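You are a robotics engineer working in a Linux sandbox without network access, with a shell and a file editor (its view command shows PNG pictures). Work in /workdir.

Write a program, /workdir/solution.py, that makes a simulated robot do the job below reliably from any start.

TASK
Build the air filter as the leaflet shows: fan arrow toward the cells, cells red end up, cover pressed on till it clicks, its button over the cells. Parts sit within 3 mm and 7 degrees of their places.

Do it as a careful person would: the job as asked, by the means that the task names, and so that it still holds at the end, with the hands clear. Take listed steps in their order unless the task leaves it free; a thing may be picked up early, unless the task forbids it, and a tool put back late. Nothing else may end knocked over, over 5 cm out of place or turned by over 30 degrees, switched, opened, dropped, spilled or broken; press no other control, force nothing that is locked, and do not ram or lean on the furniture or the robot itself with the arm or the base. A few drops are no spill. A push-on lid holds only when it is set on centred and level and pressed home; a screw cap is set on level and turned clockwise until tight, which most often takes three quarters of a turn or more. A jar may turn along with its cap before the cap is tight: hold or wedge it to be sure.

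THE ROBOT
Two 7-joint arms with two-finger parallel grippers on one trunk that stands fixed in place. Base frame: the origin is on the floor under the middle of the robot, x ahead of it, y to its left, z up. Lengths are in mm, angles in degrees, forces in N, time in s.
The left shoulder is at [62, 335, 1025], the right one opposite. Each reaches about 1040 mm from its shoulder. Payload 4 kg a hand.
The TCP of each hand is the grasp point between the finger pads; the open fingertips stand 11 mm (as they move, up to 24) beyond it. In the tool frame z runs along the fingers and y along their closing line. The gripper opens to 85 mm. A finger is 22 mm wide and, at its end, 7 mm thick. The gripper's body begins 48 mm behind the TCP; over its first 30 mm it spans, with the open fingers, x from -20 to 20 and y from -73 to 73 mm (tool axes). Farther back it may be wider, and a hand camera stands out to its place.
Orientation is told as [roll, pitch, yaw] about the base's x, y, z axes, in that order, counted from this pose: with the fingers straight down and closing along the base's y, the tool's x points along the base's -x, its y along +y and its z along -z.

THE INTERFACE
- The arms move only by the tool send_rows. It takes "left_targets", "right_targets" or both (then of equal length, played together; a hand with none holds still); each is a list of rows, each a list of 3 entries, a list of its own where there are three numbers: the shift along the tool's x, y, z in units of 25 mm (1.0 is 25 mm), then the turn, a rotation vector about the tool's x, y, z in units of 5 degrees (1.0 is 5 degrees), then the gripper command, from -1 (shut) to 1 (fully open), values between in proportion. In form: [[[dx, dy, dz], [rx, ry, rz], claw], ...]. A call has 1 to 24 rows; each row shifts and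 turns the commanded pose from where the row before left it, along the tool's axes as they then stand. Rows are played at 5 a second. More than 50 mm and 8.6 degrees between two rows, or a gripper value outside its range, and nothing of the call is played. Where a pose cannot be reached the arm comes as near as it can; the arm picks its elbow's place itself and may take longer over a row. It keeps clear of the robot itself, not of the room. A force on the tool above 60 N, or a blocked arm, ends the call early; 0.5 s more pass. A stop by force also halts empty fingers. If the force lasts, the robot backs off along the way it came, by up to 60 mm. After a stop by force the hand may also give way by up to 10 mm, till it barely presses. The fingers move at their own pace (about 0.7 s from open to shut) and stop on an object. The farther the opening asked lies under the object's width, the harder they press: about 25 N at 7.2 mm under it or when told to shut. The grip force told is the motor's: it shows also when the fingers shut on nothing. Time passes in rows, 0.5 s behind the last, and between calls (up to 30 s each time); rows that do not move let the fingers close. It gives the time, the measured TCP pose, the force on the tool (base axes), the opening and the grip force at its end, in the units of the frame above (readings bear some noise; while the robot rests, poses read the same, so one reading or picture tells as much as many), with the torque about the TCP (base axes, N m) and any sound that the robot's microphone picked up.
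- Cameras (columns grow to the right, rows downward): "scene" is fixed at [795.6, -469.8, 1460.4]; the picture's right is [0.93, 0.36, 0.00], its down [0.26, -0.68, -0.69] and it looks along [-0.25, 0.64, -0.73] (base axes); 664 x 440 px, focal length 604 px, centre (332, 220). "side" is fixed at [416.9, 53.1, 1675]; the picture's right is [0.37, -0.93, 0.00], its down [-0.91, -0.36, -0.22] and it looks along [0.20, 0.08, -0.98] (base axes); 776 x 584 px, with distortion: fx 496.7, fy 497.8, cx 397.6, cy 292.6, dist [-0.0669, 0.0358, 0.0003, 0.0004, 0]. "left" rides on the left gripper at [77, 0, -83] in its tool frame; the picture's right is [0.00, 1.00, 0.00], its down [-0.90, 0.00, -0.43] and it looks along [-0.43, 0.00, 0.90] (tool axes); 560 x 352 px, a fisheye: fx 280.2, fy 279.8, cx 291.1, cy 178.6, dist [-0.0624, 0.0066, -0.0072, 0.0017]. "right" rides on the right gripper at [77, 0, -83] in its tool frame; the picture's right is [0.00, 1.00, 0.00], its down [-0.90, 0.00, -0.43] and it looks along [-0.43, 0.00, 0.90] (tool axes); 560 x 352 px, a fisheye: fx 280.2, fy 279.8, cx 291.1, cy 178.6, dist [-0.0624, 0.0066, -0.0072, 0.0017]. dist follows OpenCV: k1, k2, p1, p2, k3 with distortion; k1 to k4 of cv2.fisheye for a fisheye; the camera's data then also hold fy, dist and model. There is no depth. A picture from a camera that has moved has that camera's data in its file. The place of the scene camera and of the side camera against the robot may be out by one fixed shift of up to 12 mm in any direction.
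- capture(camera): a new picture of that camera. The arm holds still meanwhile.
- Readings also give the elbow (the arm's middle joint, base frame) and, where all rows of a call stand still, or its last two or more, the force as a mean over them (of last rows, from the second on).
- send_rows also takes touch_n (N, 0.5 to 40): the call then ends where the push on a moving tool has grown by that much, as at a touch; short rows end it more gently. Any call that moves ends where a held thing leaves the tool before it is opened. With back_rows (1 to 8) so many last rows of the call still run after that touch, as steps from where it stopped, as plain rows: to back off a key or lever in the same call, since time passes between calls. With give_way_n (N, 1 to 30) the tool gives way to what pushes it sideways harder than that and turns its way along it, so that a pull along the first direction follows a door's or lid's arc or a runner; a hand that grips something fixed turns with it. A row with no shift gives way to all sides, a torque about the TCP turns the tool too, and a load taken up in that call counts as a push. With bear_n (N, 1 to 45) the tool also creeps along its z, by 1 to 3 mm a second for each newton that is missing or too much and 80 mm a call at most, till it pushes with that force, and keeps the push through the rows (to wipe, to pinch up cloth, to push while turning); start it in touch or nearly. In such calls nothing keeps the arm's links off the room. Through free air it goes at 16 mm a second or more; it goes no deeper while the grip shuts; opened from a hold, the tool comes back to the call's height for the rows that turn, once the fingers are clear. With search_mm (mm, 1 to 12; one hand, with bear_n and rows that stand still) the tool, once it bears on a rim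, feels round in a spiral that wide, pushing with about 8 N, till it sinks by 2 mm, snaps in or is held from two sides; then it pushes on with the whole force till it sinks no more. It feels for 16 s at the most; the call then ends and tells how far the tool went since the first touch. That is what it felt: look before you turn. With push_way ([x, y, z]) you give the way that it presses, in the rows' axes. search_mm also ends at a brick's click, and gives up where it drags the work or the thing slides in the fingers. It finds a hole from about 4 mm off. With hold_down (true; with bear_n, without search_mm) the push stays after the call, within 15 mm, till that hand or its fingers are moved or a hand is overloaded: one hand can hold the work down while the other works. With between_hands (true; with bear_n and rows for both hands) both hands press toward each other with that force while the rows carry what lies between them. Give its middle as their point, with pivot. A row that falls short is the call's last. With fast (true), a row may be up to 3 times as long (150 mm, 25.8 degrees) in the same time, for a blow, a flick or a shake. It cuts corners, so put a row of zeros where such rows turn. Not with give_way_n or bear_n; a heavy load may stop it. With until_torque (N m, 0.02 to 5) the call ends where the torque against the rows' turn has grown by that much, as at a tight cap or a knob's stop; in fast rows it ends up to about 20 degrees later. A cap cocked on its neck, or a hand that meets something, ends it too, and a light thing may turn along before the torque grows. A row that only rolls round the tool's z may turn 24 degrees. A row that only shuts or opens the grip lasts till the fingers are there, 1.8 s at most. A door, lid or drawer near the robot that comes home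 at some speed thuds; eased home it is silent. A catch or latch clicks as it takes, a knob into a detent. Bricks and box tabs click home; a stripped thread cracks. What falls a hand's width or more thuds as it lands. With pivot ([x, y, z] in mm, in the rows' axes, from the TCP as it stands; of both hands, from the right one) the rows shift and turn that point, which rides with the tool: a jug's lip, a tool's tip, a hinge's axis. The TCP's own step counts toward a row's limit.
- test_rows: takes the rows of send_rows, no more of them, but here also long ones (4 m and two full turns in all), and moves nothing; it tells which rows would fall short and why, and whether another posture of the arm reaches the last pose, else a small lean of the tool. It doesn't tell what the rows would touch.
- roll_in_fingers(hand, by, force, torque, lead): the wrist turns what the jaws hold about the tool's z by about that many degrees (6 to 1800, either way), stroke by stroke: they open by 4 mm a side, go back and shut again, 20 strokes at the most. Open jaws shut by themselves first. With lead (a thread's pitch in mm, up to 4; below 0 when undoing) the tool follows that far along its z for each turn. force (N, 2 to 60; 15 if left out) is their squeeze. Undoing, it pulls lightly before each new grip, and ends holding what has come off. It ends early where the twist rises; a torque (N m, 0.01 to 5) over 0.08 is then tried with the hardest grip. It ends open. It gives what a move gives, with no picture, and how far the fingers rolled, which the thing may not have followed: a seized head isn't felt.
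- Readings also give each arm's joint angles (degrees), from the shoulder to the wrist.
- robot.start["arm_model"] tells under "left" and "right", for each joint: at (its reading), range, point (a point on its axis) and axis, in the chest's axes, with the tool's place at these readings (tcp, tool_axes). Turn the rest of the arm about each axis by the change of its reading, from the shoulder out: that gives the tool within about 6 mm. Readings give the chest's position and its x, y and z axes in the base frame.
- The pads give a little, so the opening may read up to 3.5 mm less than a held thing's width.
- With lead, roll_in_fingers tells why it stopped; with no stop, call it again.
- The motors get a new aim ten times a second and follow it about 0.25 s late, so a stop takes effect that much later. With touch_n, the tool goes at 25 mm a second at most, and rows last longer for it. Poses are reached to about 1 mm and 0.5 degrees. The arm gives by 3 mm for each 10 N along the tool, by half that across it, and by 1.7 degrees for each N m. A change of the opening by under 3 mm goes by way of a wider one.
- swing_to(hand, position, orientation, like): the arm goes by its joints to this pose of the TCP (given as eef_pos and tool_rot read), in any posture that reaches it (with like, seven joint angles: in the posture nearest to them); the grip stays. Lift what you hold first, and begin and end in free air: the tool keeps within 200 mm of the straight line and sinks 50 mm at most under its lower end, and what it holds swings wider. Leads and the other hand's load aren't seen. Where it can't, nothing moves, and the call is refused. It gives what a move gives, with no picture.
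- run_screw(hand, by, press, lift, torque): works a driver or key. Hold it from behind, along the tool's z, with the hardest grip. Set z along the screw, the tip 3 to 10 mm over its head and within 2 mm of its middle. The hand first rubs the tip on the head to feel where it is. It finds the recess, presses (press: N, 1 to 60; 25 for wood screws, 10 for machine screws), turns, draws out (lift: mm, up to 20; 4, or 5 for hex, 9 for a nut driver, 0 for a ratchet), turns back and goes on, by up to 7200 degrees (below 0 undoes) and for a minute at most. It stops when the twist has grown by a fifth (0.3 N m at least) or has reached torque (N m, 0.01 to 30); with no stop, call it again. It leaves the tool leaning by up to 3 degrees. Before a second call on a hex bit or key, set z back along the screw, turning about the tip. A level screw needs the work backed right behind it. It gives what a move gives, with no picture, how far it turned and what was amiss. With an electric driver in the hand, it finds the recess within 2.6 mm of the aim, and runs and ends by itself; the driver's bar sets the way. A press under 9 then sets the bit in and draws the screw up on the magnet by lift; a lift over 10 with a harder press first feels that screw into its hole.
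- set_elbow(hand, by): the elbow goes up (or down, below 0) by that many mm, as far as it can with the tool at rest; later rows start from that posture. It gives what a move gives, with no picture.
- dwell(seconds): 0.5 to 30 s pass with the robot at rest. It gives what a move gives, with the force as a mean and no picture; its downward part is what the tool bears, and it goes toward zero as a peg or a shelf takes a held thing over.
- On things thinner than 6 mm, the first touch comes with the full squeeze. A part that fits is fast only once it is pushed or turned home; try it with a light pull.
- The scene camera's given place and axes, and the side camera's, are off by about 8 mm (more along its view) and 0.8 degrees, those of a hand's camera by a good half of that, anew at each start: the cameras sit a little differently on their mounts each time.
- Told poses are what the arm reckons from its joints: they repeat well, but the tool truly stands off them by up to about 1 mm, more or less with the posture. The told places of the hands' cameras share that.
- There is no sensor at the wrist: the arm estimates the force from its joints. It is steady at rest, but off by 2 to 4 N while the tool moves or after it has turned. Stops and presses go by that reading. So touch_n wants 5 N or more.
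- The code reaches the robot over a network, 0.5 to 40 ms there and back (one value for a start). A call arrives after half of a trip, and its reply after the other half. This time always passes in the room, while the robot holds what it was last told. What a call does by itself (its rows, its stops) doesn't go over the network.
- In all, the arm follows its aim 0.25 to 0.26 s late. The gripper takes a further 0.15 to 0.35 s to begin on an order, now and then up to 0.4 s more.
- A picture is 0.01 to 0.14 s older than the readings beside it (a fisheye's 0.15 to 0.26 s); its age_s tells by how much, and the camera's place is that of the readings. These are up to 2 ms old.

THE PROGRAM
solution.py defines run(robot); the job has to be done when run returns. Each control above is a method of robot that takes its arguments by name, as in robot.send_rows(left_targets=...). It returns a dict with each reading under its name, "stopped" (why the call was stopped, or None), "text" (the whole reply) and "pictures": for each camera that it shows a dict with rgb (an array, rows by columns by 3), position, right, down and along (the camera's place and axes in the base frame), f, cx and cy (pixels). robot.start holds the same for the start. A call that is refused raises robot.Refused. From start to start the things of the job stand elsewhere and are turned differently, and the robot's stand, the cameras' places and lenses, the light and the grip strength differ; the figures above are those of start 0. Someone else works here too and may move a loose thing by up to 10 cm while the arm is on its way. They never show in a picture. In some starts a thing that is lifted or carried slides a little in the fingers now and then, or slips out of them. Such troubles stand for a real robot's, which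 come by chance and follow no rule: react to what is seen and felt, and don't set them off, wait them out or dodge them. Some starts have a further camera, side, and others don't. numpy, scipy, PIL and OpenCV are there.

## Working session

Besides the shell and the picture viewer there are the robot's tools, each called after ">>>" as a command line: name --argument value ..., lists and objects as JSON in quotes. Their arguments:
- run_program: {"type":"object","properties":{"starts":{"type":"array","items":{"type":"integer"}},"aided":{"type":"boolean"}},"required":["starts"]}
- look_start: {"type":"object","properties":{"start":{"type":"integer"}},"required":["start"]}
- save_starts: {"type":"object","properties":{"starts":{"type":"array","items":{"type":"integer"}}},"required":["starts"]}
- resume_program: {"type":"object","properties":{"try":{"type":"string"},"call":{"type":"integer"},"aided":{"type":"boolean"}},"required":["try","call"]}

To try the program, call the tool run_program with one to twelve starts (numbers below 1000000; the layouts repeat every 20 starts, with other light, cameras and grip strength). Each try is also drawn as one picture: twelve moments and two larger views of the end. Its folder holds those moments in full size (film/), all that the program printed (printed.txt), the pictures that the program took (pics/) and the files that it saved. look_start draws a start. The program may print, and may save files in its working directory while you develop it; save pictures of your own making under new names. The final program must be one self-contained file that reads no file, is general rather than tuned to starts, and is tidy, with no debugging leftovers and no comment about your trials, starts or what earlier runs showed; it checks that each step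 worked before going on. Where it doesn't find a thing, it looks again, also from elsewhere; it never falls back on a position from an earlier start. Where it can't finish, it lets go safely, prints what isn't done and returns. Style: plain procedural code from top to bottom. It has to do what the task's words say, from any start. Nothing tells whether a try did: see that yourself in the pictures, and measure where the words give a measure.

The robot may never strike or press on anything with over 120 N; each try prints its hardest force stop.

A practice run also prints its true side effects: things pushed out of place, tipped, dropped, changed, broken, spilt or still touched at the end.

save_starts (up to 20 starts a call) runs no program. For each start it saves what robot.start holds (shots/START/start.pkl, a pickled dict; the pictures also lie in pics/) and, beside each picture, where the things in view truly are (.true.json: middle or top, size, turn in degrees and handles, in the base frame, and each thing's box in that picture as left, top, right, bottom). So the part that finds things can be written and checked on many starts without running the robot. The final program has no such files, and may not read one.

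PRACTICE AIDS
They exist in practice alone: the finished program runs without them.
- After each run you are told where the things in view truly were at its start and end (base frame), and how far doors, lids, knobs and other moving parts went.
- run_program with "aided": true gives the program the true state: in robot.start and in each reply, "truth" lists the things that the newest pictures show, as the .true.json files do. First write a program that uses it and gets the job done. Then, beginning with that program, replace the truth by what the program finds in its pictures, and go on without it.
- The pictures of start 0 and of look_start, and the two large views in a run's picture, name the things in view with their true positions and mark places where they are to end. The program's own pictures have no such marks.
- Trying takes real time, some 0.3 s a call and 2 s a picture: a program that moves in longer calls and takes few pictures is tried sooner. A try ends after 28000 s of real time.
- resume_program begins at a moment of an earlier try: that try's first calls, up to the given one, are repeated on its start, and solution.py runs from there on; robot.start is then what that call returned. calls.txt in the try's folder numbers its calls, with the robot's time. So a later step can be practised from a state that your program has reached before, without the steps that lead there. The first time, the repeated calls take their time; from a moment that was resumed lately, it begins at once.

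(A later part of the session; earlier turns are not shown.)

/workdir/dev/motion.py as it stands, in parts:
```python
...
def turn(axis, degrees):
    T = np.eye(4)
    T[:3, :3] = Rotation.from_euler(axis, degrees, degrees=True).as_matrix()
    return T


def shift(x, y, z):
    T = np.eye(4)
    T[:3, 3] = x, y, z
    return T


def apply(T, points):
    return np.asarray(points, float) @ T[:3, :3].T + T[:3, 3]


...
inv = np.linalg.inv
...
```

View /workdir/v/a.png

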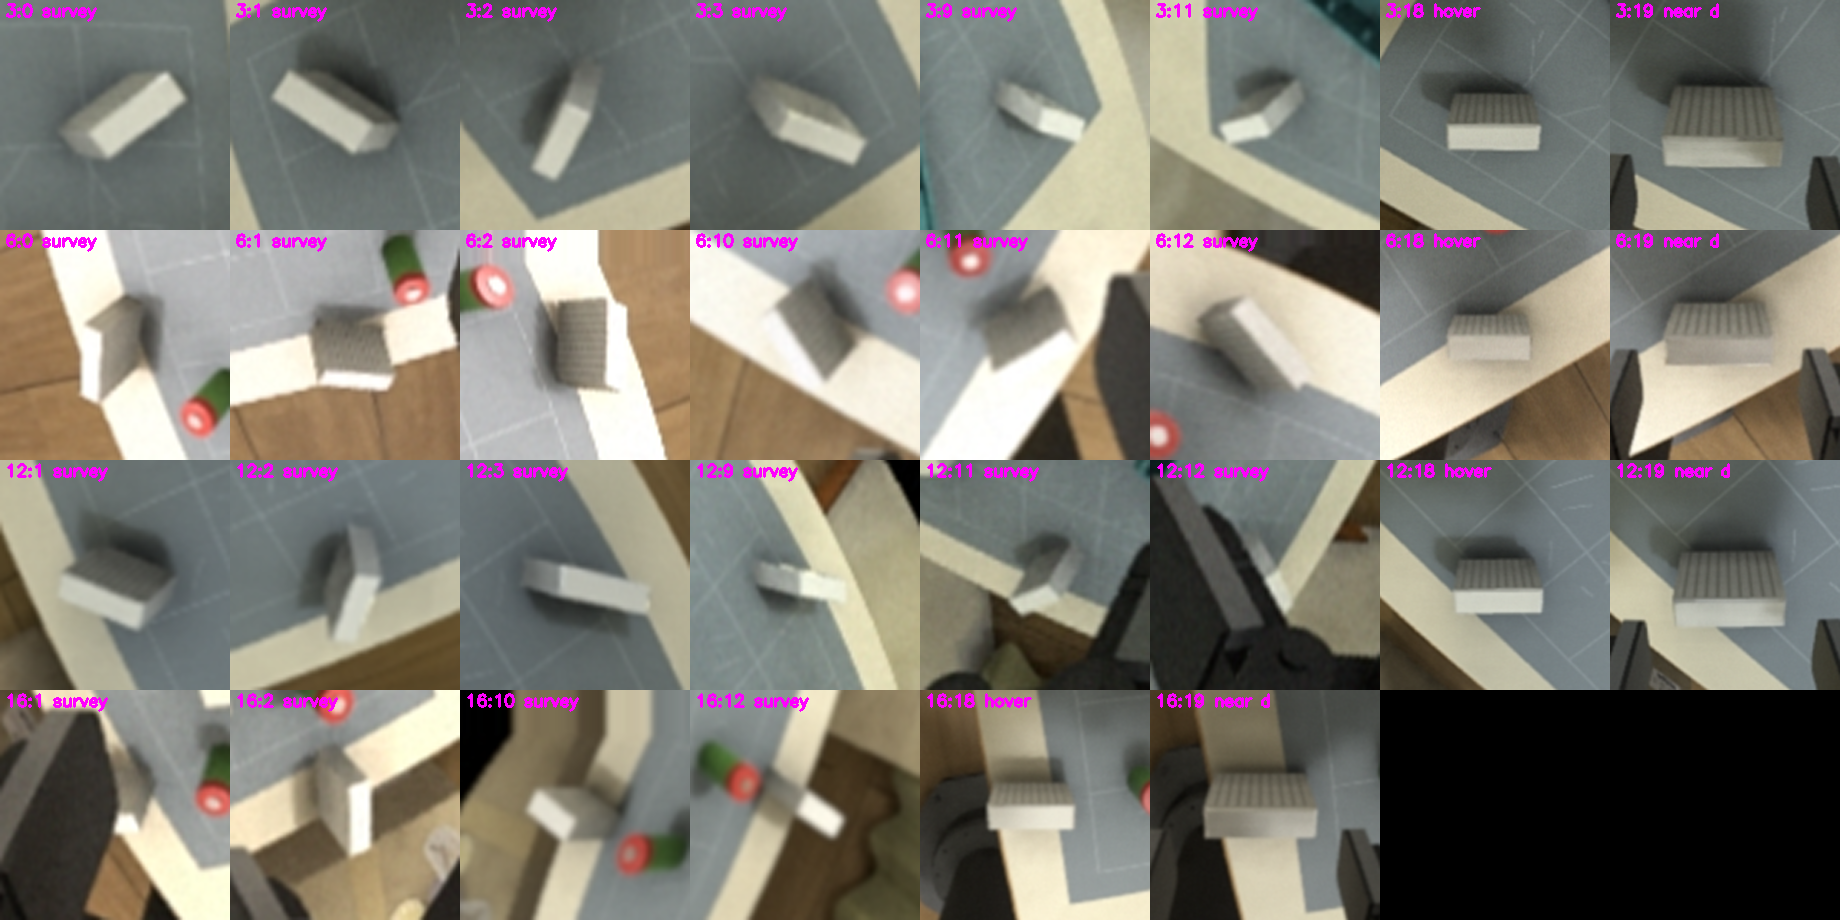

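View /workdir/v/b.png

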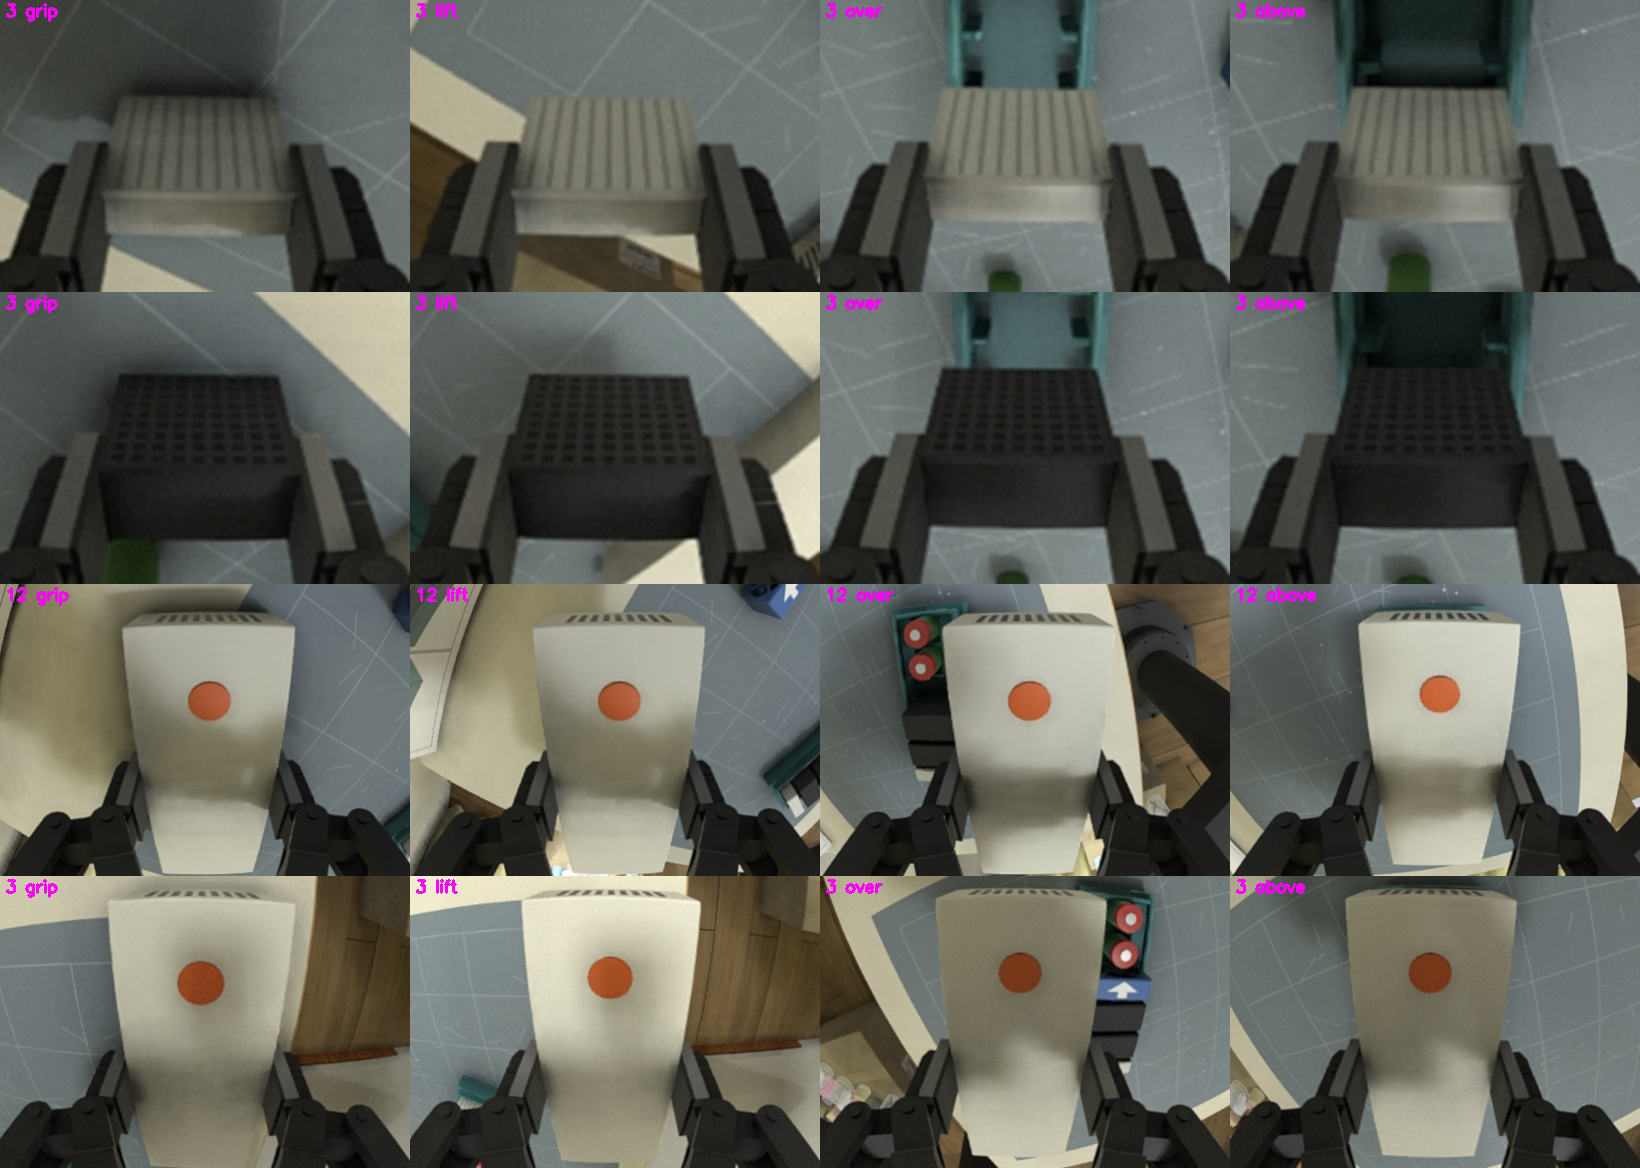

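>>> save_starts --starts '[23,45,167,1008,5012,77777,123456,999999]'

```text
shots/23: start.pkl, pics/000_scene.true.json, pics/000_right.true.json, pics/000_left.true.json, pics/000_side.true.json
shots/45: start.pkl, pics/000_scene.true.json, pics/000_right.true.json, pics/000_left.true.json, pics/000_side.true.json
shots/167: start.pkl, pics/000_scene.true.json, pics/000_right.true.json, pics/000_left.true.json, pics/000_side.true.json
shots/1008: start.pkl, pics/000_scene.true.json, pics/000_right.true.json, pics/000_left.true.json, pics/000_side.true.json
shots/5012: start.pkl, pics/000_scene.true.json, pics/000_right.true.json, pics/000_left.true.json, pics/000_side.true.json
shots/77777: start.pkl, pics/000_scene.true.json, pics/000_right.true.json, pics/000_left.true.json, pics/000_side.true.json
shots/123456: start.pkl, pics/000_scene.true.json, pics/000_right.true.json, pics/000_left.true.json, pics/000_side.true.json
shots/999999: start.pkl, pics/000_scene.true.json, pics/000_right.true.json, pics/000_left.true.json, pics/000_side.true.json
```

```bash
cd /workdir; cat > dev/t2.py <<'EOF'
import sys,glob; sys.path.insert(0,'dev')
from cam import *; from motion import *
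for d in sorted(glob.glob('shots/*'),key=lambda s:int(s[6:])):
    s=pickle.load(open(d+'/start.pkl','rb')); p=s['pictures']['left']; q=s['pictures']['right']
    T=shift(*s['left_eef_pos'])@turn('xyz',s['left_tool_rot'])@turn('y',180)
    print(d[6:],len(s['pictures']),apply(inv(T),p['position']).round(),(T[:3,:3].T@p['along']).round(2),p.get('model'),p['rgb'].shape[:2],p['f'],p['cx'],p['cy'],q['f'],q['cx'])
N={'dust filter':'dust filter','carbon block':'carbon block','fan':'filter fan','cell':'battery cell','cover':'filter cover'}
for s in (3,6,12):
    L=pickle.load(open(f'runs/005_start{s}/log.pkl','rb')); out=''
    for p in L:
        w=p['tag'].split(' ',1)
        if w[0] in('grip','lift','over','above','in'):
            c=[t for t in p['truth'] if t['name']==N[w[1]]]
            if not c: continue
            t=min(c,key=lambda t:np.linalg.norm(t['centre']-p['tool'][:3,3])); r=apply(inv(p['tool']),t['centre'])
            out+=('\n%d %s: '%(s,w[1]) if w[0]=='grip' else '')+'%.0f,%.0f,%.0f t%d | '%(*r,t['tilt'])
    print(out)
EOF
python3 dev/t2.py
```

```text
0 4 [ 77.   1. -83.] [-0.43  0.    0.9 ] fisheye (352, 560) 280.2 291.1 178.6 280.2 291.1
1 4 [ 78.  -0. -83.] [-0.43  0.    0.9 ] fisheye (352, 560) 280.2 291.1 178.6 280.2 291.1
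2 4 [ 77.   0. -83.] [-0.43 -0.    0.9 ] fisheye (352, 560) 280.2 291.1 178.6 280.2 291.1
3 4 [ 78.   0. -83.] [-0.43  0.    0.9 ] fisheye (352, 560) 280.2 291.1 178.6 280.2 291.1
4 4 [ 76.   1. -83.] [-0.43  0.    0.9 ] fisheye (352, 560) 280.2 291.1 178.6 280.2 291.1
5 4 [ 77.  -0. -83.] [-0.43  0.    0.9 ] fisheye (352, 560) 280.2 291.1 178.6 280.2 291.1
6 4 [ 77.   0. -84.] [-0.43  0.    0.9 ] fisheye (352, 560) 280.2 291.1 178.6 280.2 291.1
7 4 [ 77.  -0. -83.] [-0.43  0.    0.9 ] fisheye (352, 560) 280.2 291.1 178.6 280.2 291.1
8 4 [ 77.  -0. -83.] [-0.43  0.    0.9 ] fisheye (352, 560) 280.2 291.1 178.6 280.2 291.1
9 4 [ 77.  -0. -83.] [-0.43  0.    0.9 ] fisheye (352, 560) 280.2 291.1 178.6 280.2 291.1
10 4 [ 78.  -0. -83.] [-0.43 -0.    0.9 ] fisheye (352, 560) 280.2 291.1 178.6 280.2 291.1
11 4 [ 77.  -0. -83.] [-0.43  0.    0.9 ] fisheye (352, 560) 280.2 291.1 178.6 280.2 291.1
12 4 [ 77.   1. -83.] [-0.43  0.    0.9 ] fisheye (352, 560) 280.2 291.1 178.6 280.2 291.1
13 4 [ 77.   1. -83.] [-0.43  0.    0.9 ] fisheye (352, 560) 280.2 291.1 178.6 280.2 291.1
14 4 [ 76.  -0. -83.] [-0.43 -0.    0.9 ] fisheye (352, 560) 280.2 291.1 178.6 280.2 291.1
15 4 [ 78.  -1. -83.] [-0.43 -0.    0.9 ] fisheye (352, 560) 280.2 291.1 178.6 280.2 291.1
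16 4 [ 76.  -1. -83.] [-0.43 -0.    0.9 ] fisheye (352, 560) 280.2 291.1 178.6 280.2 291.1
17 4 [ 77.  -0. -83.] [-0.43 -0.    0.9 ] fisheye (352, 560) 280.2 291.1 178.6 280.2 291.1
18 4 [ 76.   0. -83.] [-0.43  0.    0.9 ] fisheye (352, 560) 280.2 291.1 178.6 280.2 291.1
19 4 [ 74.   1. -77.] [-0.43  0.    0.9 ] fisheye (352, 560) 280.2 291.1 178.6 280.2 291.1
23 4 [ 76.  -1. -83.] [-0.43 -0.    0.9 ] fisheye (352, 560) 280.2 291.1 178.6 280.2 291.1
45 4 [ 77.  -0. -83.] [-0.43  0.    0.9 ] fisheye (352, 560) 280.2 291.1 178.6 280.2 291.1
167 4 [ 77.   0. -83.] [-0.43 -0.    0.9 ] fisheye (352, 560) 280.2 291.1 178.6 280.2 291.1
1008 4 [ 76.  -0. -83.] [-0.43  0.    0.9 ] fisheye (352, 560) 280.2 291.1 178.6 280.2 291.1
5012 4 [ 77.  -1. -83.] [-0.43  0.    0.9 ] fisheye (352, 560) 280.2 291.1 178.6 280.2 291.1
77777 4 [ 76.  -1. -83.] [-0.43  0.    0.9 ] fisheye (352, 560) 280.2 291.1 178.6 280.2 291.1
123456 4 [ 77.   1. -83.] [-0.43 -0.    0.9 ] fisheye (352, 560) 280.2 291.1 178.6 280.2 291.1
999999 4 [ 77.  -0. -83.] [-0.43  0.    0.9 ] fisheye (352, 560) 280.2 291.1 178.6 280.2 291.1

3 dust filter: -0,0,28 t0 | -0,0,28 t0 | -0,-0,33 t0 | -0,-1,33 t0 | -1,0,32 t1 | 
3 carbon block: 0,-0,27 t0 | 0,0,27 t0 | 1,-0,31 t0 | 0,-1,31 t1 | -0,0,31 t1 | 
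3 carbon block: 0,0,28 t0 | 1,-0,28 t0 | 1,-0,32 t0 | -0,-0,33 t0 | 1,-1,33 t0 | 
3 fan: 3,-0,28 t0 | 3,-1,29 t0 | 3,1,28 t1 | 3,1,28 t1 | 3,0,28 t1 | 
3 cell: 1,0,30 t0 | 1,-0,29 t0 | 1,-0,30 t0 | -0,-0,29 t0 | 1,-0,30 t0 | 
3 cell: -2,-0,31 t0 | -1,0,32 t0 | -1,-0,32 t2 | -1,-1,32 t2 | -1,-0,32 t0 | 
3 cover: 1,0,15 t0 | -0,0,20 t0 | -0,-0,24 t0 | -0,0,24 t0 | -1,0,18 t0 | 

6 dust filter: -1,1,29 t0 | -0,1,29 t0 | -1,0,29 t0 | -1,1,28 t0 | -1,0,28 t1 | 
6 carbon block: -0,1,27 t0 | 0,1,27 t0 | -1,0,29 t1 | -2,0,29 t1 | -1,0,29 t1 | 
6 carbon block: -0,0,28 t0 | 0,0,28 t0 | -0,-0,28 t0 | 0,1,28 t0 | 1,-0,28 t0 | 
6 fan: -2,0,29 t0 | -2,-0,28 t0 | -3,0,29 t0 | -3,1,28 t0 | -3,0,29 t0 | 
6 cell: -1,-0,30 t0 | -1,0,29 t0 | -1,-0,30 t0 | -1,-0,30 t0 | -1,-1,31 t0 | 
6 cell: 0,0,29 t0 | -0,1,29 t0 | -13,26,112 t90 | 23,-1,59 t0 | 23,-0,28 t0 | 
6 cover: 1,0,15 t0 | -0,0,15 t0 | -2,0,15 t0 | -2,0,15 t0 | -1,1,15 t0 | 

12 dust filter: 0,1,29 t0 | -0,1,29 t0 | 1,0,29 t0 | 0,0,28 t0 | 1,0,29 t0 | 
12 carbon block: -1,-0,29 t0 | 0,-0,29 t0 | 0,-0,28 t0 | 0,-0,28 t0 | 0,0,28 t0 | 
12 carbon block: 1,0,29 t0 | 0,-0,30 t0 | 3,0,29 t0 | 3,0,29 t0 | 3,0,29 t0 | 
12 fan: -4,1,29 t0 | -5,0,99 t0 | 18,-181,103 t0 | 9,-181,61 t0 | 9,-181,29 t0 | 
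12 cell: 0,-1,29 t1 | 1,-1,30 t1 | 1,-0,29 t1 | 1,1,29 t1 | 1,0,29 t1 | 
12 cell: -2,0,31 t1 | -2,-0,32 t1 | -1,0,32 t1 | -2,0,32 t1 | -1,0,32 t1 | 
12 cover: 0,1,15 t0 | -1,1,15 t0 | -0,-0,15 t0 | 0,0,22 t0 | -0,0,21 t0 | 
```

```bash
cd /workdir && ls -la . dev runs && cat dev/motion.py
```

```text
.:
total 48
drwxr-xr-x  8 agent agent  4096 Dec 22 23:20 .
drwxr-xr-x 22 root  root   4096 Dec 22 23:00 ..
drwxr-xr-x  2 agent agent  4096 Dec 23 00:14 dev
drwxr-xr-x  2 agent agent  4096 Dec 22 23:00 pics
drwxr-xr-x 11 agent agent  4096 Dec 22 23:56 runs
drwxr-xr-x 30 agent agent  4096 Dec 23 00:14 shots
-rw-r--r--  1 agent agent 14402 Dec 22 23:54 solution.py
drwxr-xr-x  3 agent agent  4096 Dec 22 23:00 start0
drwxr-xr-x  2 agent agent  4096 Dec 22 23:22 v

dev:
total 52
drwxr-xr-x 2 agent agent 4096 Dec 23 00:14 .
drwxr-xr-x 8 agent agent 4096 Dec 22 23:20 ..
-rw-r--r-- 1 agent agent 6603 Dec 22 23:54 aided.py
-rw-r--r-- 1 agent agent 1607 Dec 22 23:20 base.py
-rw-r--r-- 1 agent agent  176 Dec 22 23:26 cal0.npy
-rw-r--r-- 1 agent agent 3228 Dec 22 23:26 calib0.py
-rw-r--r-- 1 agent agent 1388 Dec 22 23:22 cam.py
-rw-r--r-- 1 agent agent 7799 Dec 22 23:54 motion.py
-rw-r--r-- 1 agent agent  732 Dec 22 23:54 sheet.py
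-rw-r--r-- 1 agent agent 1216 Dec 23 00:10 t1.py
-rw-r--r-- 1 agent agent 1134 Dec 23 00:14 t2.py

runs:
total 44
drwxr-xr-x 11 agent agent 4096 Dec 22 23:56 .
drwxr-xr-x  8 agent agent 4096 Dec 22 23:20 ..
drwxr-xr-x  4 agent agent 4096 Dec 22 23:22 002_start0
drwxr-xr-x  4 agent agent 4096 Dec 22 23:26 003_start0
drwxr-xr-x  4 agent agent 4096 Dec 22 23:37 004_start0
drwxr-xr-x  4 agent agent 4096 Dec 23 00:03 005_start1
drwxr-xr-x  4 agent agent 4096 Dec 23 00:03 005_start12
drwxr-xr-x  4 agent agent 4096 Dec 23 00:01 005_start13
drwxr-xr-x  4 agent agent 4096 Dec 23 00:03 005_start16
drwxr-xr-x  4 agent agent 4096 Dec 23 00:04 005_start3
drwxr-xr-x  4 agent agent 4096 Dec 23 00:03 005_start6
import itertools

import cv2
import numpy as np
from scipy.optimize import least_squares
from scipy.spatial.transform import Rotation

HANDS = ("left", "right")
SIZE = {"housing": (139, 54, 26), "dust filter": (12, 40, 40), "carbon block": (20, 40, 40),
        "fan": (15, 40, 40), "cell": (18, 18, 37), "cover": (139, 54, 31)}
STEPS = [("dust filter", (-56.5, 0, 11)), ("carbon block", (-36.6, 0, 11)), ("carbon block", (-12.8, 0, 11)),
         ("fan", (8.4, 0, 11)), ("cell", (30.0, 0, 9.5)), ("cell", (53.0, 0, 9.5)), ("cover", (0, 0, 20.5))]
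UPPER_ARM, FOREARM, HAND_LENGTH, REACH = 420.8, 314.4, 309.5, 724.0
S = {}


def turn(axis, degrees):
    T = np.eye(4)
    T[:3, :3] = Rotation.from_euler(axis, degrees, degrees=True).as_matrix()
    return T


def shift(x, y, z):
    T = np.eye(4)
    T[:3, 3] = x, y, z
    return T


def apply(T, points):
    return np.asarray(points, float) @ T[:3, :3].T + T[:3, 3]


def rotation_vector(T):
    return Rotation.from_matrix(T[:3, :3]).as_rotvec(degrees=True)


def nudge(v):
    T = shift(*v[:3])
    T[:3, :3] = Rotation.from_rotvec(v[3:6], degrees=True).as_matrix()
    return T


def heading(T):
    return np.degrees(np.arctan2(-T[0, 1], T[1, 1]))


def wrap(degrees):
    return (degrees + 180) % 360 - 180


def tool_at(position, yaw, lean=0.0):
    return shift(*position) @ turn("z", yaw) @ turn("y", lean + 180)


inv = np.linalg.inv


def note(reply):
    S["readings"].update(reply)
    if "sound" in reply["text"]:
        S["heard"] += " ".join(line for line in reply["text"].splitlines() if "sound" in line)
    return reply


def tool(hand):
    r = S["readings"]
    return shift(*r[hand + "_eef_pos"]) @ turn("xyz", r[hand + "_tool_rot"]) @ turn("y", 180)


def posture(hand, T):
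    """Shoulder-to-wrist distance, wrist bend and wrist twist (0 to 360) with the elbow on top."""
    arm = T[:3, 3] - HAND_LENGTH * T[:3, 2] - S["shoulder"][hand]
    reach = np.linalg.norm(arm)
    along = arm / reach
    up = np.array([0, 0, 1.0]) - along * along[2]
    cosine = np.clip((reach ** 2 + FOREARM ** 2 - UPPER_ARM ** 2) / (2 * reach * FOREARM), -1, 1)
    forearm = cosine * along - np.sqrt(1 - cosine ** 2) * up / np.linalg.norm(up)
    hinge = np.cross(forearm, T[:3, 2])
    twist = np.degrees(np.arctan2(hinge @ T[:3, 0], hinge @ T[:3, 1])) % 360
    return reach, np.degrees(np.arccos(np.clip(forearm @ T[:3, 2], -1, 1))), twist


def in_reach(hand, T, slack=0.0):
    reach, bend, twist = posture(hand, T)
    return 270 < reach < REACH + slack and 18 - slack < bend < 110 + slack / 2 and abs(twist - 180) < 164 + slack


def pulled_in(hand, T, reach=REACH):
    """The pose moved level toward the shoulder as far as it takes to reach it."""
    arm = T[:3, 3] - HAND_LENGTH * T[:3, 2] - S["shoulder"][hand]
    level = np.hypot(*arm[:2])
    excess = max(0.0, level - np.sqrt(reach ** 2 - arm[2] ** 2))
    return shift(*(-excess * arm[:2] / level), 0) @ T


def between(A, B, swing, step):
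    """Poses from A to B that turn by swing degrees about the vertical."""
    rest = rotation_vector(inv(A) @ turn("z", -swing) @ B)
    way = B[:3, 3] - A[:3, 3]
    count = int(max(1, np.ceil(np.linalg.norm(way) / step), np.ceil((abs(swing) + np.linalg.norm(rest)) / 8)))
    poses = []
    for t in np.arange(1, count + 1) / count:
        T = turn("z", swing * t) @ A @ nudge(np.r_[0, 0, 0, rest * t])
        T[:3, 3] = A[:3, 3] + way * t
        poses.append(T)
    return poses


def play(hand, poses, **options):
    """Sends the hand through the poses; False if a call was stopped."""
    for first in range(0, len(poses), 24):
        rows = []
        for T in poses[first:first + 24]:
            step = inv(S["aim"][hand]) @ T
            rows.append([(step[:3, 3] / 25).round(5).tolist(), (rotation_vector(step) / 5).round(5).tolist(), S["claw"][hand]])
            S["aim"][hand] = T
        reply = note(S["robot"].send_rows(**{hand + "_targets": rows}, **options))
        if reply["stopped"] or "out of reach" in reply["text"] or "bear_n" in options:
            S["aim"][hand] = tool(hand)
            return False
    return True


def move(hand, T, step=30.0, rest=0, **options):
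    A = S["aim"][hand]
    return play(hand, between(A, T, wrap(heading(T) - heading(A)), step) + [T] * rest, **options)


def travel(hand, T, rest=3):
    """Moves through free air, turning the way round that the wrist allows."""
    A = S["aim"][hand]
    twist = 180 + S["readings"][hand + "_joint angles"][6] * (1 if hand == "left" else -1)
    bearing = [np.degrees(np.arctan2(*(P[:3, 3] - S["shoulder"][hand])[1::-1])) for P in (A, T)]
    swing = twist - posture(hand, T)[2] + bearing[1] - bearing[0]
    swing += wrap(heading(T) - heading(A) - swing)
    if abs(swing) < 40:
        poses = between(A, T, swing, 35)
    else:
        B, C = (pulled_in(hand, tool_at(P[:3, 3], heading(P)), REACH - 25) for P in (A, T))
        poses = between(A, B, 0, 35) + between(B, C, swing, 35) + between(C, T, 0, 35)
    return play(hand, poses + [T] * rest)


def set_opening(hand, width):
    S["claw"][hand] = float(np.clip(width / 42.5 - 1, -1, 1))
    play(hand, [S["aim"][hand]])
    return S["readings"][hand + "_width"]


def settle(hand, T, point, tolerance=0.35):
    """Corrects the aim until that point of the tool stands where it would with the tool at T."""
    for _ in range(6):
        miss = apply(T, point) - apply(tool(hand), point)
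        if np.hypot(*miss[:2]) < tolerance:
            break
        move(hand, shift(*(0.8 * miss)) @ S["aim"][hand], rest=1)
    return np.hypot(*(apply(T, point) - apply(tool(hand), point))[:2])


def fingertip(opening):
    return np.interp(opening, [19, 41, 56, 70, 85], [24.2, 22.7, 20.2, 16.5, 11.2])


def gripper_points(opening):
    tip, half = fingertip(opening), opening / 2
    points = [(x, side * (half + out), tip - back) for side in (-1, 1) for x in (-11, -4, 4, 11)
              for back in range(0, 40, 6) for out in (0, 7 + back / 5)]
    points += [(x, side * y, z) for side in (-1, 1) for x in (-18, 18)
               for y, z in ((half + 26, tip - 44), (half + 8, tip - 44), (73, -50), (73, -78), (0, -48), (25, -48))]
    points += [(46 * np.cos(a), 46 * np.sin(a), z) for a in np.arange(12) * np.pi / 6 for z in (-85, -130, -200)]
    points += [(x, y, z) for y in (-22, 22) for x, z in ((58, -88), (98, -72), (115, -108))]
    return np.array(points, float)


def clearance(points, parts):
    """Least distance from the points to the parts."""
    least = np.inf
    for part in parts:
        local, half = np.abs(apply(inv(part["pose"]), points)), np.array(SIZE[part["kind"]]) / 2
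        if part["kind"] == "cell":
            local, half = np.c_[np.hypot(local[:, 0], local[:, 1]), local[:, 2]], half[1:]
        out = local - half
        least = min(least, (np.linalg.norm(np.maximum(out, 0), axis=1) + np.minimum(out.max(1), 0)).min())
    return least


def start_up(robot):
    S.update(robot=robot, readings=dict(robot.start), heard="", claw={hand: 1.0 for hand in HANDS})
    chest, axes = np.array(robot.start["chest position"]), np.array(robot.start["chest axes"])
    S["shoulder"] = {hand: chest + np.array(robot.start["arm_model"][hand]["point"][1]) @ axes for hand in HANDS}
    S["aim"] = {hand: tool(hand) for hand in HANDS}


def facing(hand, position, twist, lean=0.0):
    """A tool pose at that position, with about that wrist twist."""
    arm = np.asarray(position) - S["shoulder"][hand]
    return tool_at(position, np.degrees(np.arctan2(arm[1], arm[0])) - twist, lean)


def park(hand):
    twist = np.clip(posture(hand, S["aim"][hand])[2], 40, 320)
    spot = S["shoulder"][hand] * (1, 1.2, 1) + (330, 0, -15)
    if np.linalg.norm(spot - S["aim"][hand][:3, 3]) > 20:
        travel(hand, facing(hand, spot, twist), rest=0)
```

```bash
cd /workdir && cat dev/aided.py && cat dev/cam.py dev/calib0.py dev/sheet.py
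```

```text
import pickle
LOG = []
NAMES = {'filter housing':'housing','dust filter':'dust filter','carbon block':'carbon block','filter fan':'fan','battery cell':'cell','filter cover':'cover'}
def snap(hand, tag):
    r = S['robot'].capture(camera=hand)
    p = dict(r['pictures'][hand]); p.update(tag=tag, hand=hand, truth=r['truth'], tool=tool(hand), opening=S['readings'][hand+'_width'])
    LOG.append(p)
    return [dict(kind=NAMES[t['name']], pose=shift(*t['centre'])@turn('z', t['yaw']), tilt=t['tilt']) for t in r['truth'] if t['name'] in NAMES]
def near(parts, part):
    c = [p for p in parts if p['kind'] == part['kind']]
    if c:
        q = min(c, key=lambda p: np.linalg.norm(p['pose'][:3,3]-part['pose'][:3,3]))
        if np.linalg.norm(q['pose'][:3,3]-part['pose'][:3,3]) > 2: print('MOVED', part['kind'], q['pose'][:3,3]-part['pose'][:3,3], q['tilt'])
        if np.linalg.norm(q['pose'][:3,3]-part['pose'][:3,3]) < 120: part['pose'] = q['pose']
def plan(part, target, others, placed):
    kind = part['kind']; size = SIZE[kind]; w = size[1]
    best = None
    for hand, lean, flip in itertools.product(HANDS, (0,-6,6,-12,12,-18,18,-24,24,-30,30), (0,180)):
      for spin in {'cell': range(0,360,20), 'fan': (0,), 'cover': (0,)}.get(kind, (0,180)):
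        for dx in (0,-3,3,-6,6):
            depth = {'cell': 12.5, 'cover': 20}.get(kind, 14.5) - 11*abs(np.sin(np.radians(lean)))
            G = tool_at((dx, 0, size[2]/2-depth), flip, lean) @ shift(0,0,-fingertip(w))
            A = part['pose'] @ turn('z', spin) @ G; B = target @ G
            if not all(in_reach(hand, shift(0,0,z)@T) for T in (A,B) for z in (0,70)): continue
            c0 = clearance(apply(A, gripper_points(w+14)), others); c1 = min(clearance(apply(B, gripper_points(w+o)), placed) for o in (0, 8)) if kind != 'cover' else 9
            if c0 < 2 or c1 < 1.2: continue
            cost = abs(lean) + abs(dx) + 2*max(0, 10-c0) + 4*max(0, 2.5-c1) + sum(max(0, abs(posture(hand,T)[2]-180)-130)/5 + max(0, posture(hand,T)[0]-690)/8 for T in (A,B)) + 2*(hand != S.get('hand'))
            if best is None or cost < best[0]: best = (cost, hand, spin, G, lean, dx, flip)
    return best
def use(hand):
    if S.get('hand') != hand:
        other = HANDS[hand == 'left']
        T = S['aim'][other]
        if T[2,3] < 850: move(other, shift(0,0,850-T[2,3])@T)
        park(other)
    S['hand'] = hand
def show(tag, hand):
    r = S['readings']
    print('  ', tag, np.round(tool(hand)[:3,3],1), r[hand+'_force'], 'w', r[hand+'_width'], r[hand+'_gripper_force'], r[hand+'_joint angles'], (r['stopped'] or '')[:150], [l for l in r['text'].splitlines() if not l.startswith(('left_','right_','chest','t:','left joints','right joints', 'stopped'))])
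def run(robot):
    try: run2(robot)
    finally: pickle.dump(LOG, open('log.pkl','wb'))
def run2(robot):
    start_up(robot)
    parts = [dict(kind=NAMES[t['name']], pose=shift(*t['centre'])@turn('z', t['yaw'])) for t in robot.start['truth'] if t['name'] in NAMES]
    mid = np.mean([p['pose'][:3,3] for p in parts], 0)
    for hand in HANDS:
        use(hand); s = 1 if hand == 'left' else -1
        for tw in (30, 130, 230, 330):
            travel(hand, facing(hand, (590, 20+90*s, 960), tw))
            for q in snap(hand, 'survey'):
                pass
        spot = pulled_in(hand, tool_at((*mid[:2], 815), 0), 640)[:3,3]
        for tw, lean in ((320,-20),(230,0),(180,20),(130,0),(40,0)):
            travel(hand, facing(hand, spot, tw, lean)); snap(hand, 'calib'); show('calib', hand)
    housing = [p for p in parts if p['kind']=='housing'][0]
    loose = [p for p in parts if p is not housing]; placed = []
    for kind, slot in STEPS:
        opts = []
        for part in loose:
            if part['kind'] != kind: continue
            b = plan(part, housing['pose']@shift(*slot), [p for p in parts if p is not part], placed+[housing])
            if b: opts.append((b, part))
        if not opts: print('NO PLAN', kind); continue
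        (cost, hand, spin, G, lean, dx, flip), part = min(opts, key=lambda o: o[0][0])
        print(kind, hand, 'cost %.1f'%cost, spin, lean, dx, flip)
        use(hand); w = SIZE[kind][1]
        S['claw'][hand] = 1.0
        A = part['pose'] @ turn('z', spin) @ G
        travel(hand, shift(0,0,70)@A); near(snap(hand, 'hover '+kind), part); show('hover', hand)
        A = part['pose'] @ turn('z', spin) @ G
        S['claw'][hand] = (w+14)/42.5-1
        move(hand, shift(0,0,25)@A, rest=3); near(snap(hand, 'near '+kind), part)
        A = part['pose'] @ turn('z', spin) @ G
        move(hand, shift(0,0,25)@A)
        move(hand, A, step=5, touch_n=8); e = settle(hand, A, (0,0,20)); show('down %.2f'%e, hand)
        set_opening(hand, w-9); play(hand, [S['aim'][hand]]*2); show('grip', hand)
        snap(hand, 'grip '+kind)
        move(hand, shift(0,0,70)@A, step=15, rest=2); show('lift', hand); snap(hand, 'lift '+kind)
        B = housing['pose']@shift(*slot)@G
        C = shift(0,0,70)@housing['pose']@shift(0,0,slot[2])@G
        if kind == 'cover':
            side = 1 if (inv(housing['pose'])@np.r_[S['shoulder'][hand],1])[1] > 0 else -1
            C = shift(0,0,70)@housing['pose']@shift(0,65*side,slot[2])@G
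        travel(hand, pulled_in(hand, C)); show('carry', hand); near(snap(hand, 'over '+kind), housing)
        B = housing['pose']@shift(*slot)@G
        up = 28
        move(hand, shift(0,0,60)@B); move(hand, shift(0,0,up)@B, rest=2)
        pt = apply(inv(G), (0,0,-SIZE[kind][2]/2))
        e = settle(hand, shift(0,0,up)@B, pt); play(hand, [S['aim'][hand]]*2); show('above %.2f'%e, hand); snap(hand, 'above '+kind)
        move(hand, shift(0,0,-up-4)@S['aim'][hand], step=2, touch_n=7); show('in: left %.1f'%(tool(hand)[2,3]-B[2,3]), hand)
        if tool(hand)[2,3]-B[2,3] > 3:
            play(hand, [S['aim'][hand]]*2, bear_n=8, search_mm=4, push_way=(inv(tool(hand))[:3,:3]@[0,0,-1]).tolist()); show('search: left %.1f'%(tool(hand)[2,3]-B[2,3]), hand)
        if kind == 'cover':
            play(hand, [S['aim'][hand]]*8, bear_n=25, push_way=(inv(tool(hand))[:3,:3]@[0,0,-1]).tolist()); show('press: left %.1f'%(tool(hand)[2,3]-B[2,3]), hand)
        snap(hand, 'in '+kind)
        set_opening(hand, w+8)
        move(hand, shift(0,0,60)@S['aim'][hand], step=12, rest=3)
        seen = snap(hand, 'after '+kind); near(seen, housing)
        part['pose'] = housing['pose']@shift(*slot); near(seen, part)
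        print('   rel', np.round((inv(housing['pose'])@part['pose'])[:3,3],1))
        loose = [p for p in loose if p is not part]; placed.append(part)
    use(HANDS[S['hand']=='left'])
import numpy as np, cv2, pickle
from scipy.spatial.transform import Rotation as Rot
def frame(p, cal=None):
    R = np.array([p['right'], p['down'], p['along']], float).T
    u, _, vt = np.linalg.svd(R); R = u @ vt
    o = np.array(p['position'], float)
    if cal is not None:
        o = o + R @ cal[:3]; R = R @ Rot.from_rotvec(cal[3:6], degrees=True).as_matrix()
    return o, R
def project(p, X, cal=None):
    o, R = frame(p, cal)
    c = (np.asarray(X, float) - o) @ R
    x, y, z = c[..., 0], c[..., 1], c[..., 2]
    k = p.get('dist')
    if p.get('model') == 'fisheye':
        r = np.hypot(x, y) + 1e-9; t = np.arctan2(r, z); t2 = t*t
        s = t*(1+t2*(k[0]+t2*(k[1]+t2*(k[2]+t2*k[3]))))/r
        a, b = x*s, y*s
    else:
        a, b = x/z, y/z
        if k is not None:
            r2 = a*a+b*b; s = 1+r2*(k[0]+r2*(k[1]+r2*k[4]))
            a, b = a*s+2*k[2]*a*b+k[3]*(r2+2*a*a), b*s+k[2]*(r2+2*b*b)+2*k[3]*a*b
    return np.stack([p['cx']+p['f']*a, p['cy']+p.get('fy', p['f'])*b], -1)
def ortho(p, c, yaw, z, xr, yr, res, cal=None):
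    xs = np.arange(xr[0], xr[1], res); ys = np.arange(yr[1], yr[0], -res)
    x, y = np.meshgrid(xs, ys); a = np.radians(yaw)
    X = np.stack([c[0]+x*np.cos(a)-y*np.sin(a), c[1]+x*np.sin(a)+y*np.cos(a), z+0*x], -1)
    uv = project(p, X, cal).astype(np.float32)
    return cv2.remap(p['rgb'], uv[..., 0], uv[..., 1], cv2.INTER_CUBIC)
import sys; sys.path.insert(0,'dev')
from cam import *
from scipy.optimize import least_squares
L=pickle.load(open('runs/003_start0/log.pkl','rb'))
P=[r['pictures'][c] for t,c,r in L]
# feature tracks on the mat from orthorectified views
c0=np.array([629,-50.]); res=0.5
cal=np.zeros(6); z=730.
def hp(im):
    g=cv2.cvtColor(im,cv2.COLOR_RGB2GRAY).astype(np.float32)
    return cv2.GaussianBlur(g,(0,0),1)-cv2.GaussianBlur(g,(0,0),4)
for it in range(3):
    O=[ortho(p,c0,0,z,(-130,130),(-130,200),res,cal) for p in P]
    M=[]
    for o in O:
        f=cv2.GaussianBlur(o,(0,0),2).astype(float); s=f.sum(2)+1
        m=(abs(f[...,0]/s-0.32)<0.025)&(abs(f[...,2]/s-0.335)<0.025)&(s>240)&(s<560)
        M.append(cv2.erode(m.astype(np.uint8),np.ones((61,61)))>0)
    H=[hp(o) for o in O]
    obs=[]
    for i in range(len(P)):
        pts=cv2.goodFeaturesToTrack(H[i],40,0.05,25,mask=M[i].astype(np.uint8),blockSize=15)
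        if pts is None: continue
        for x,y in pts[:,0].astype(int):
            w=24; s=30 if it==0 else 8
            if min(x,y)<w+s or x>H[i].shape[1]-w-s-1 or y>H[i].shape[0]-w-s-1: continue
            for j in range(len(P)):
                if j==i or not M[j][y,x]: continue
                r=cv2.matchTemplate(H[j][y-w-s:y+w+s+1,x-w-s:x+w+s+1],H[i][y-w:y+w+1,x-w:x+w+1],cv2.TM_CCOEFF_NORMED)
                _,v,_,(a,b)=cv2.minMaxLoc(r)
                if v<0.75 or min(a,b)==0 or max(a,b)==2*s: continue
                da=0.5*(r[b,a-1]-r[b,a+1])/(r[b,a-1]-2*v+r[b,a+1]); db=0.5*(r[b-1,a]-r[b+1,a])/(r[b-1,a]-2*v+r[b+1,a])
                W=lambda x,y: np.array([c0[0]-130+x*res,c0[1]+200-y*res,z])
                def ray(k,X):
                    o,R=frame(P[k],cal); return R.T@(X-o)
                obs.append((i,j,ray(i,W(x,y)),ray(j,W(x+a-s+da,y+b-s+db))))
    I=np.array([o[0] for o in obs]);J=np.array([o[1] for o in obs]);A=np.array([o[2] for o in obs]);B=np.array([o[3] for o in obs])
    def f(v):
        F=[frame(p,v[:6]) for p in P]; Os=np.array([a for a,b in F]); Rs=np.array([b for a,b in F])
        def hit(K,D):
            d=np.einsum('nij,nj->ni',Rs[K],D); return (Os[K]+d*((v[6]-Os[K][:,2])/d[:,2])[:,None])[:,:2]
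        return np.r_[(hit(I,A)-hit(J,B)).ravel(),(v[6]-730)*0.1]
    s=least_squares(f,np.r_[cal,z],loss='soft_l1',f_scale=0.3); cal=s.x[:6]; z=s.x[6]
    print(len(obs),s.x.round(2),np.median(abs(s.fun)),np.percentile(abs(s.fun),90))
    r=s.fun[:-1].reshape(-1,2)
    print([np.median(r[I==i],0).round(2).tolist() for i in range(len(P))])
np.save('dev/cal0.npy',cal)
ims=[]
for i in (2,3,4,5,6,8):
    o=ortho(P[i],c0,87,756,(-80,80),(-35,35),1/6,cal)
    for x in range(-70,71,10):
        cv2.line(o,((x+80)*6,0),((x+80)*6,12),(255,255,0),1); cv2.putText(o,str(x),((x+80)*6-10,26),0,0.45,(255,255,0))
    for y in range(-30,31,10):
        cv2.line(o,(0,(35-y)*6),(12,(35-y)*6),(255,255,0),1); cv2.putText(o,str(y),(14,(35-y)*6+4),0,0.45,(255,255,0))
    oc=frame(P[i],cal)[0]; d=oc[:2]-c0; a=np.radians(87)
    cv2.putText(o,'cam %.0f %.0f %.0f'%(d[0]*np.cos(a)+d[1]*np.sin(a),-d[0]*np.sin(a)+d[1]*np.cos(a),oc[2]-730),(60,410),0,0.6,(255,255,255))
    ims.append(o)
cv2.imwrite('v/a.png',np.vstack([np.hstack(ims[i:i+2]) for i in (0,2,4)])[:,:,::-1])
import sys, pickle, numpy as np, cv2
def sheet(ims, name, cols, sc=1.0, labels=None):
    sub=[cv2.resize(i,None,fx=sc,fy=sc,interpolation=cv2.INTER_CUBIC) for i in ims]
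    if labels:
        for s,l in zip(sub,labels): cv2.putText(s,str(l),(5,16),0,0.55,(255,0,255),2)
    while len(sub)%cols: sub.append(np.zeros_like(sub[0]))
    cv2.imwrite(name,np.vstack([np.hstack(sub[i:i+cols]) for i in range(0,len(sub),cols)])[:,:,::-1])
if __name__=='__main__':
    L=pickle.load(open(sys.argv[1]+'/log.pkl','rb'))
    idx=[i for i,p in enumerate(L) if any(p['tag'].startswith(k) or str(i)==k for k in sys.argv[4:])]
    sheet([L[i]['rgb'] for i in idx],'v/a.png',int(sys.argv[2]),float(sys.argv[3]),[f"{i} {L[i]['tag']}" for i in idx])
```

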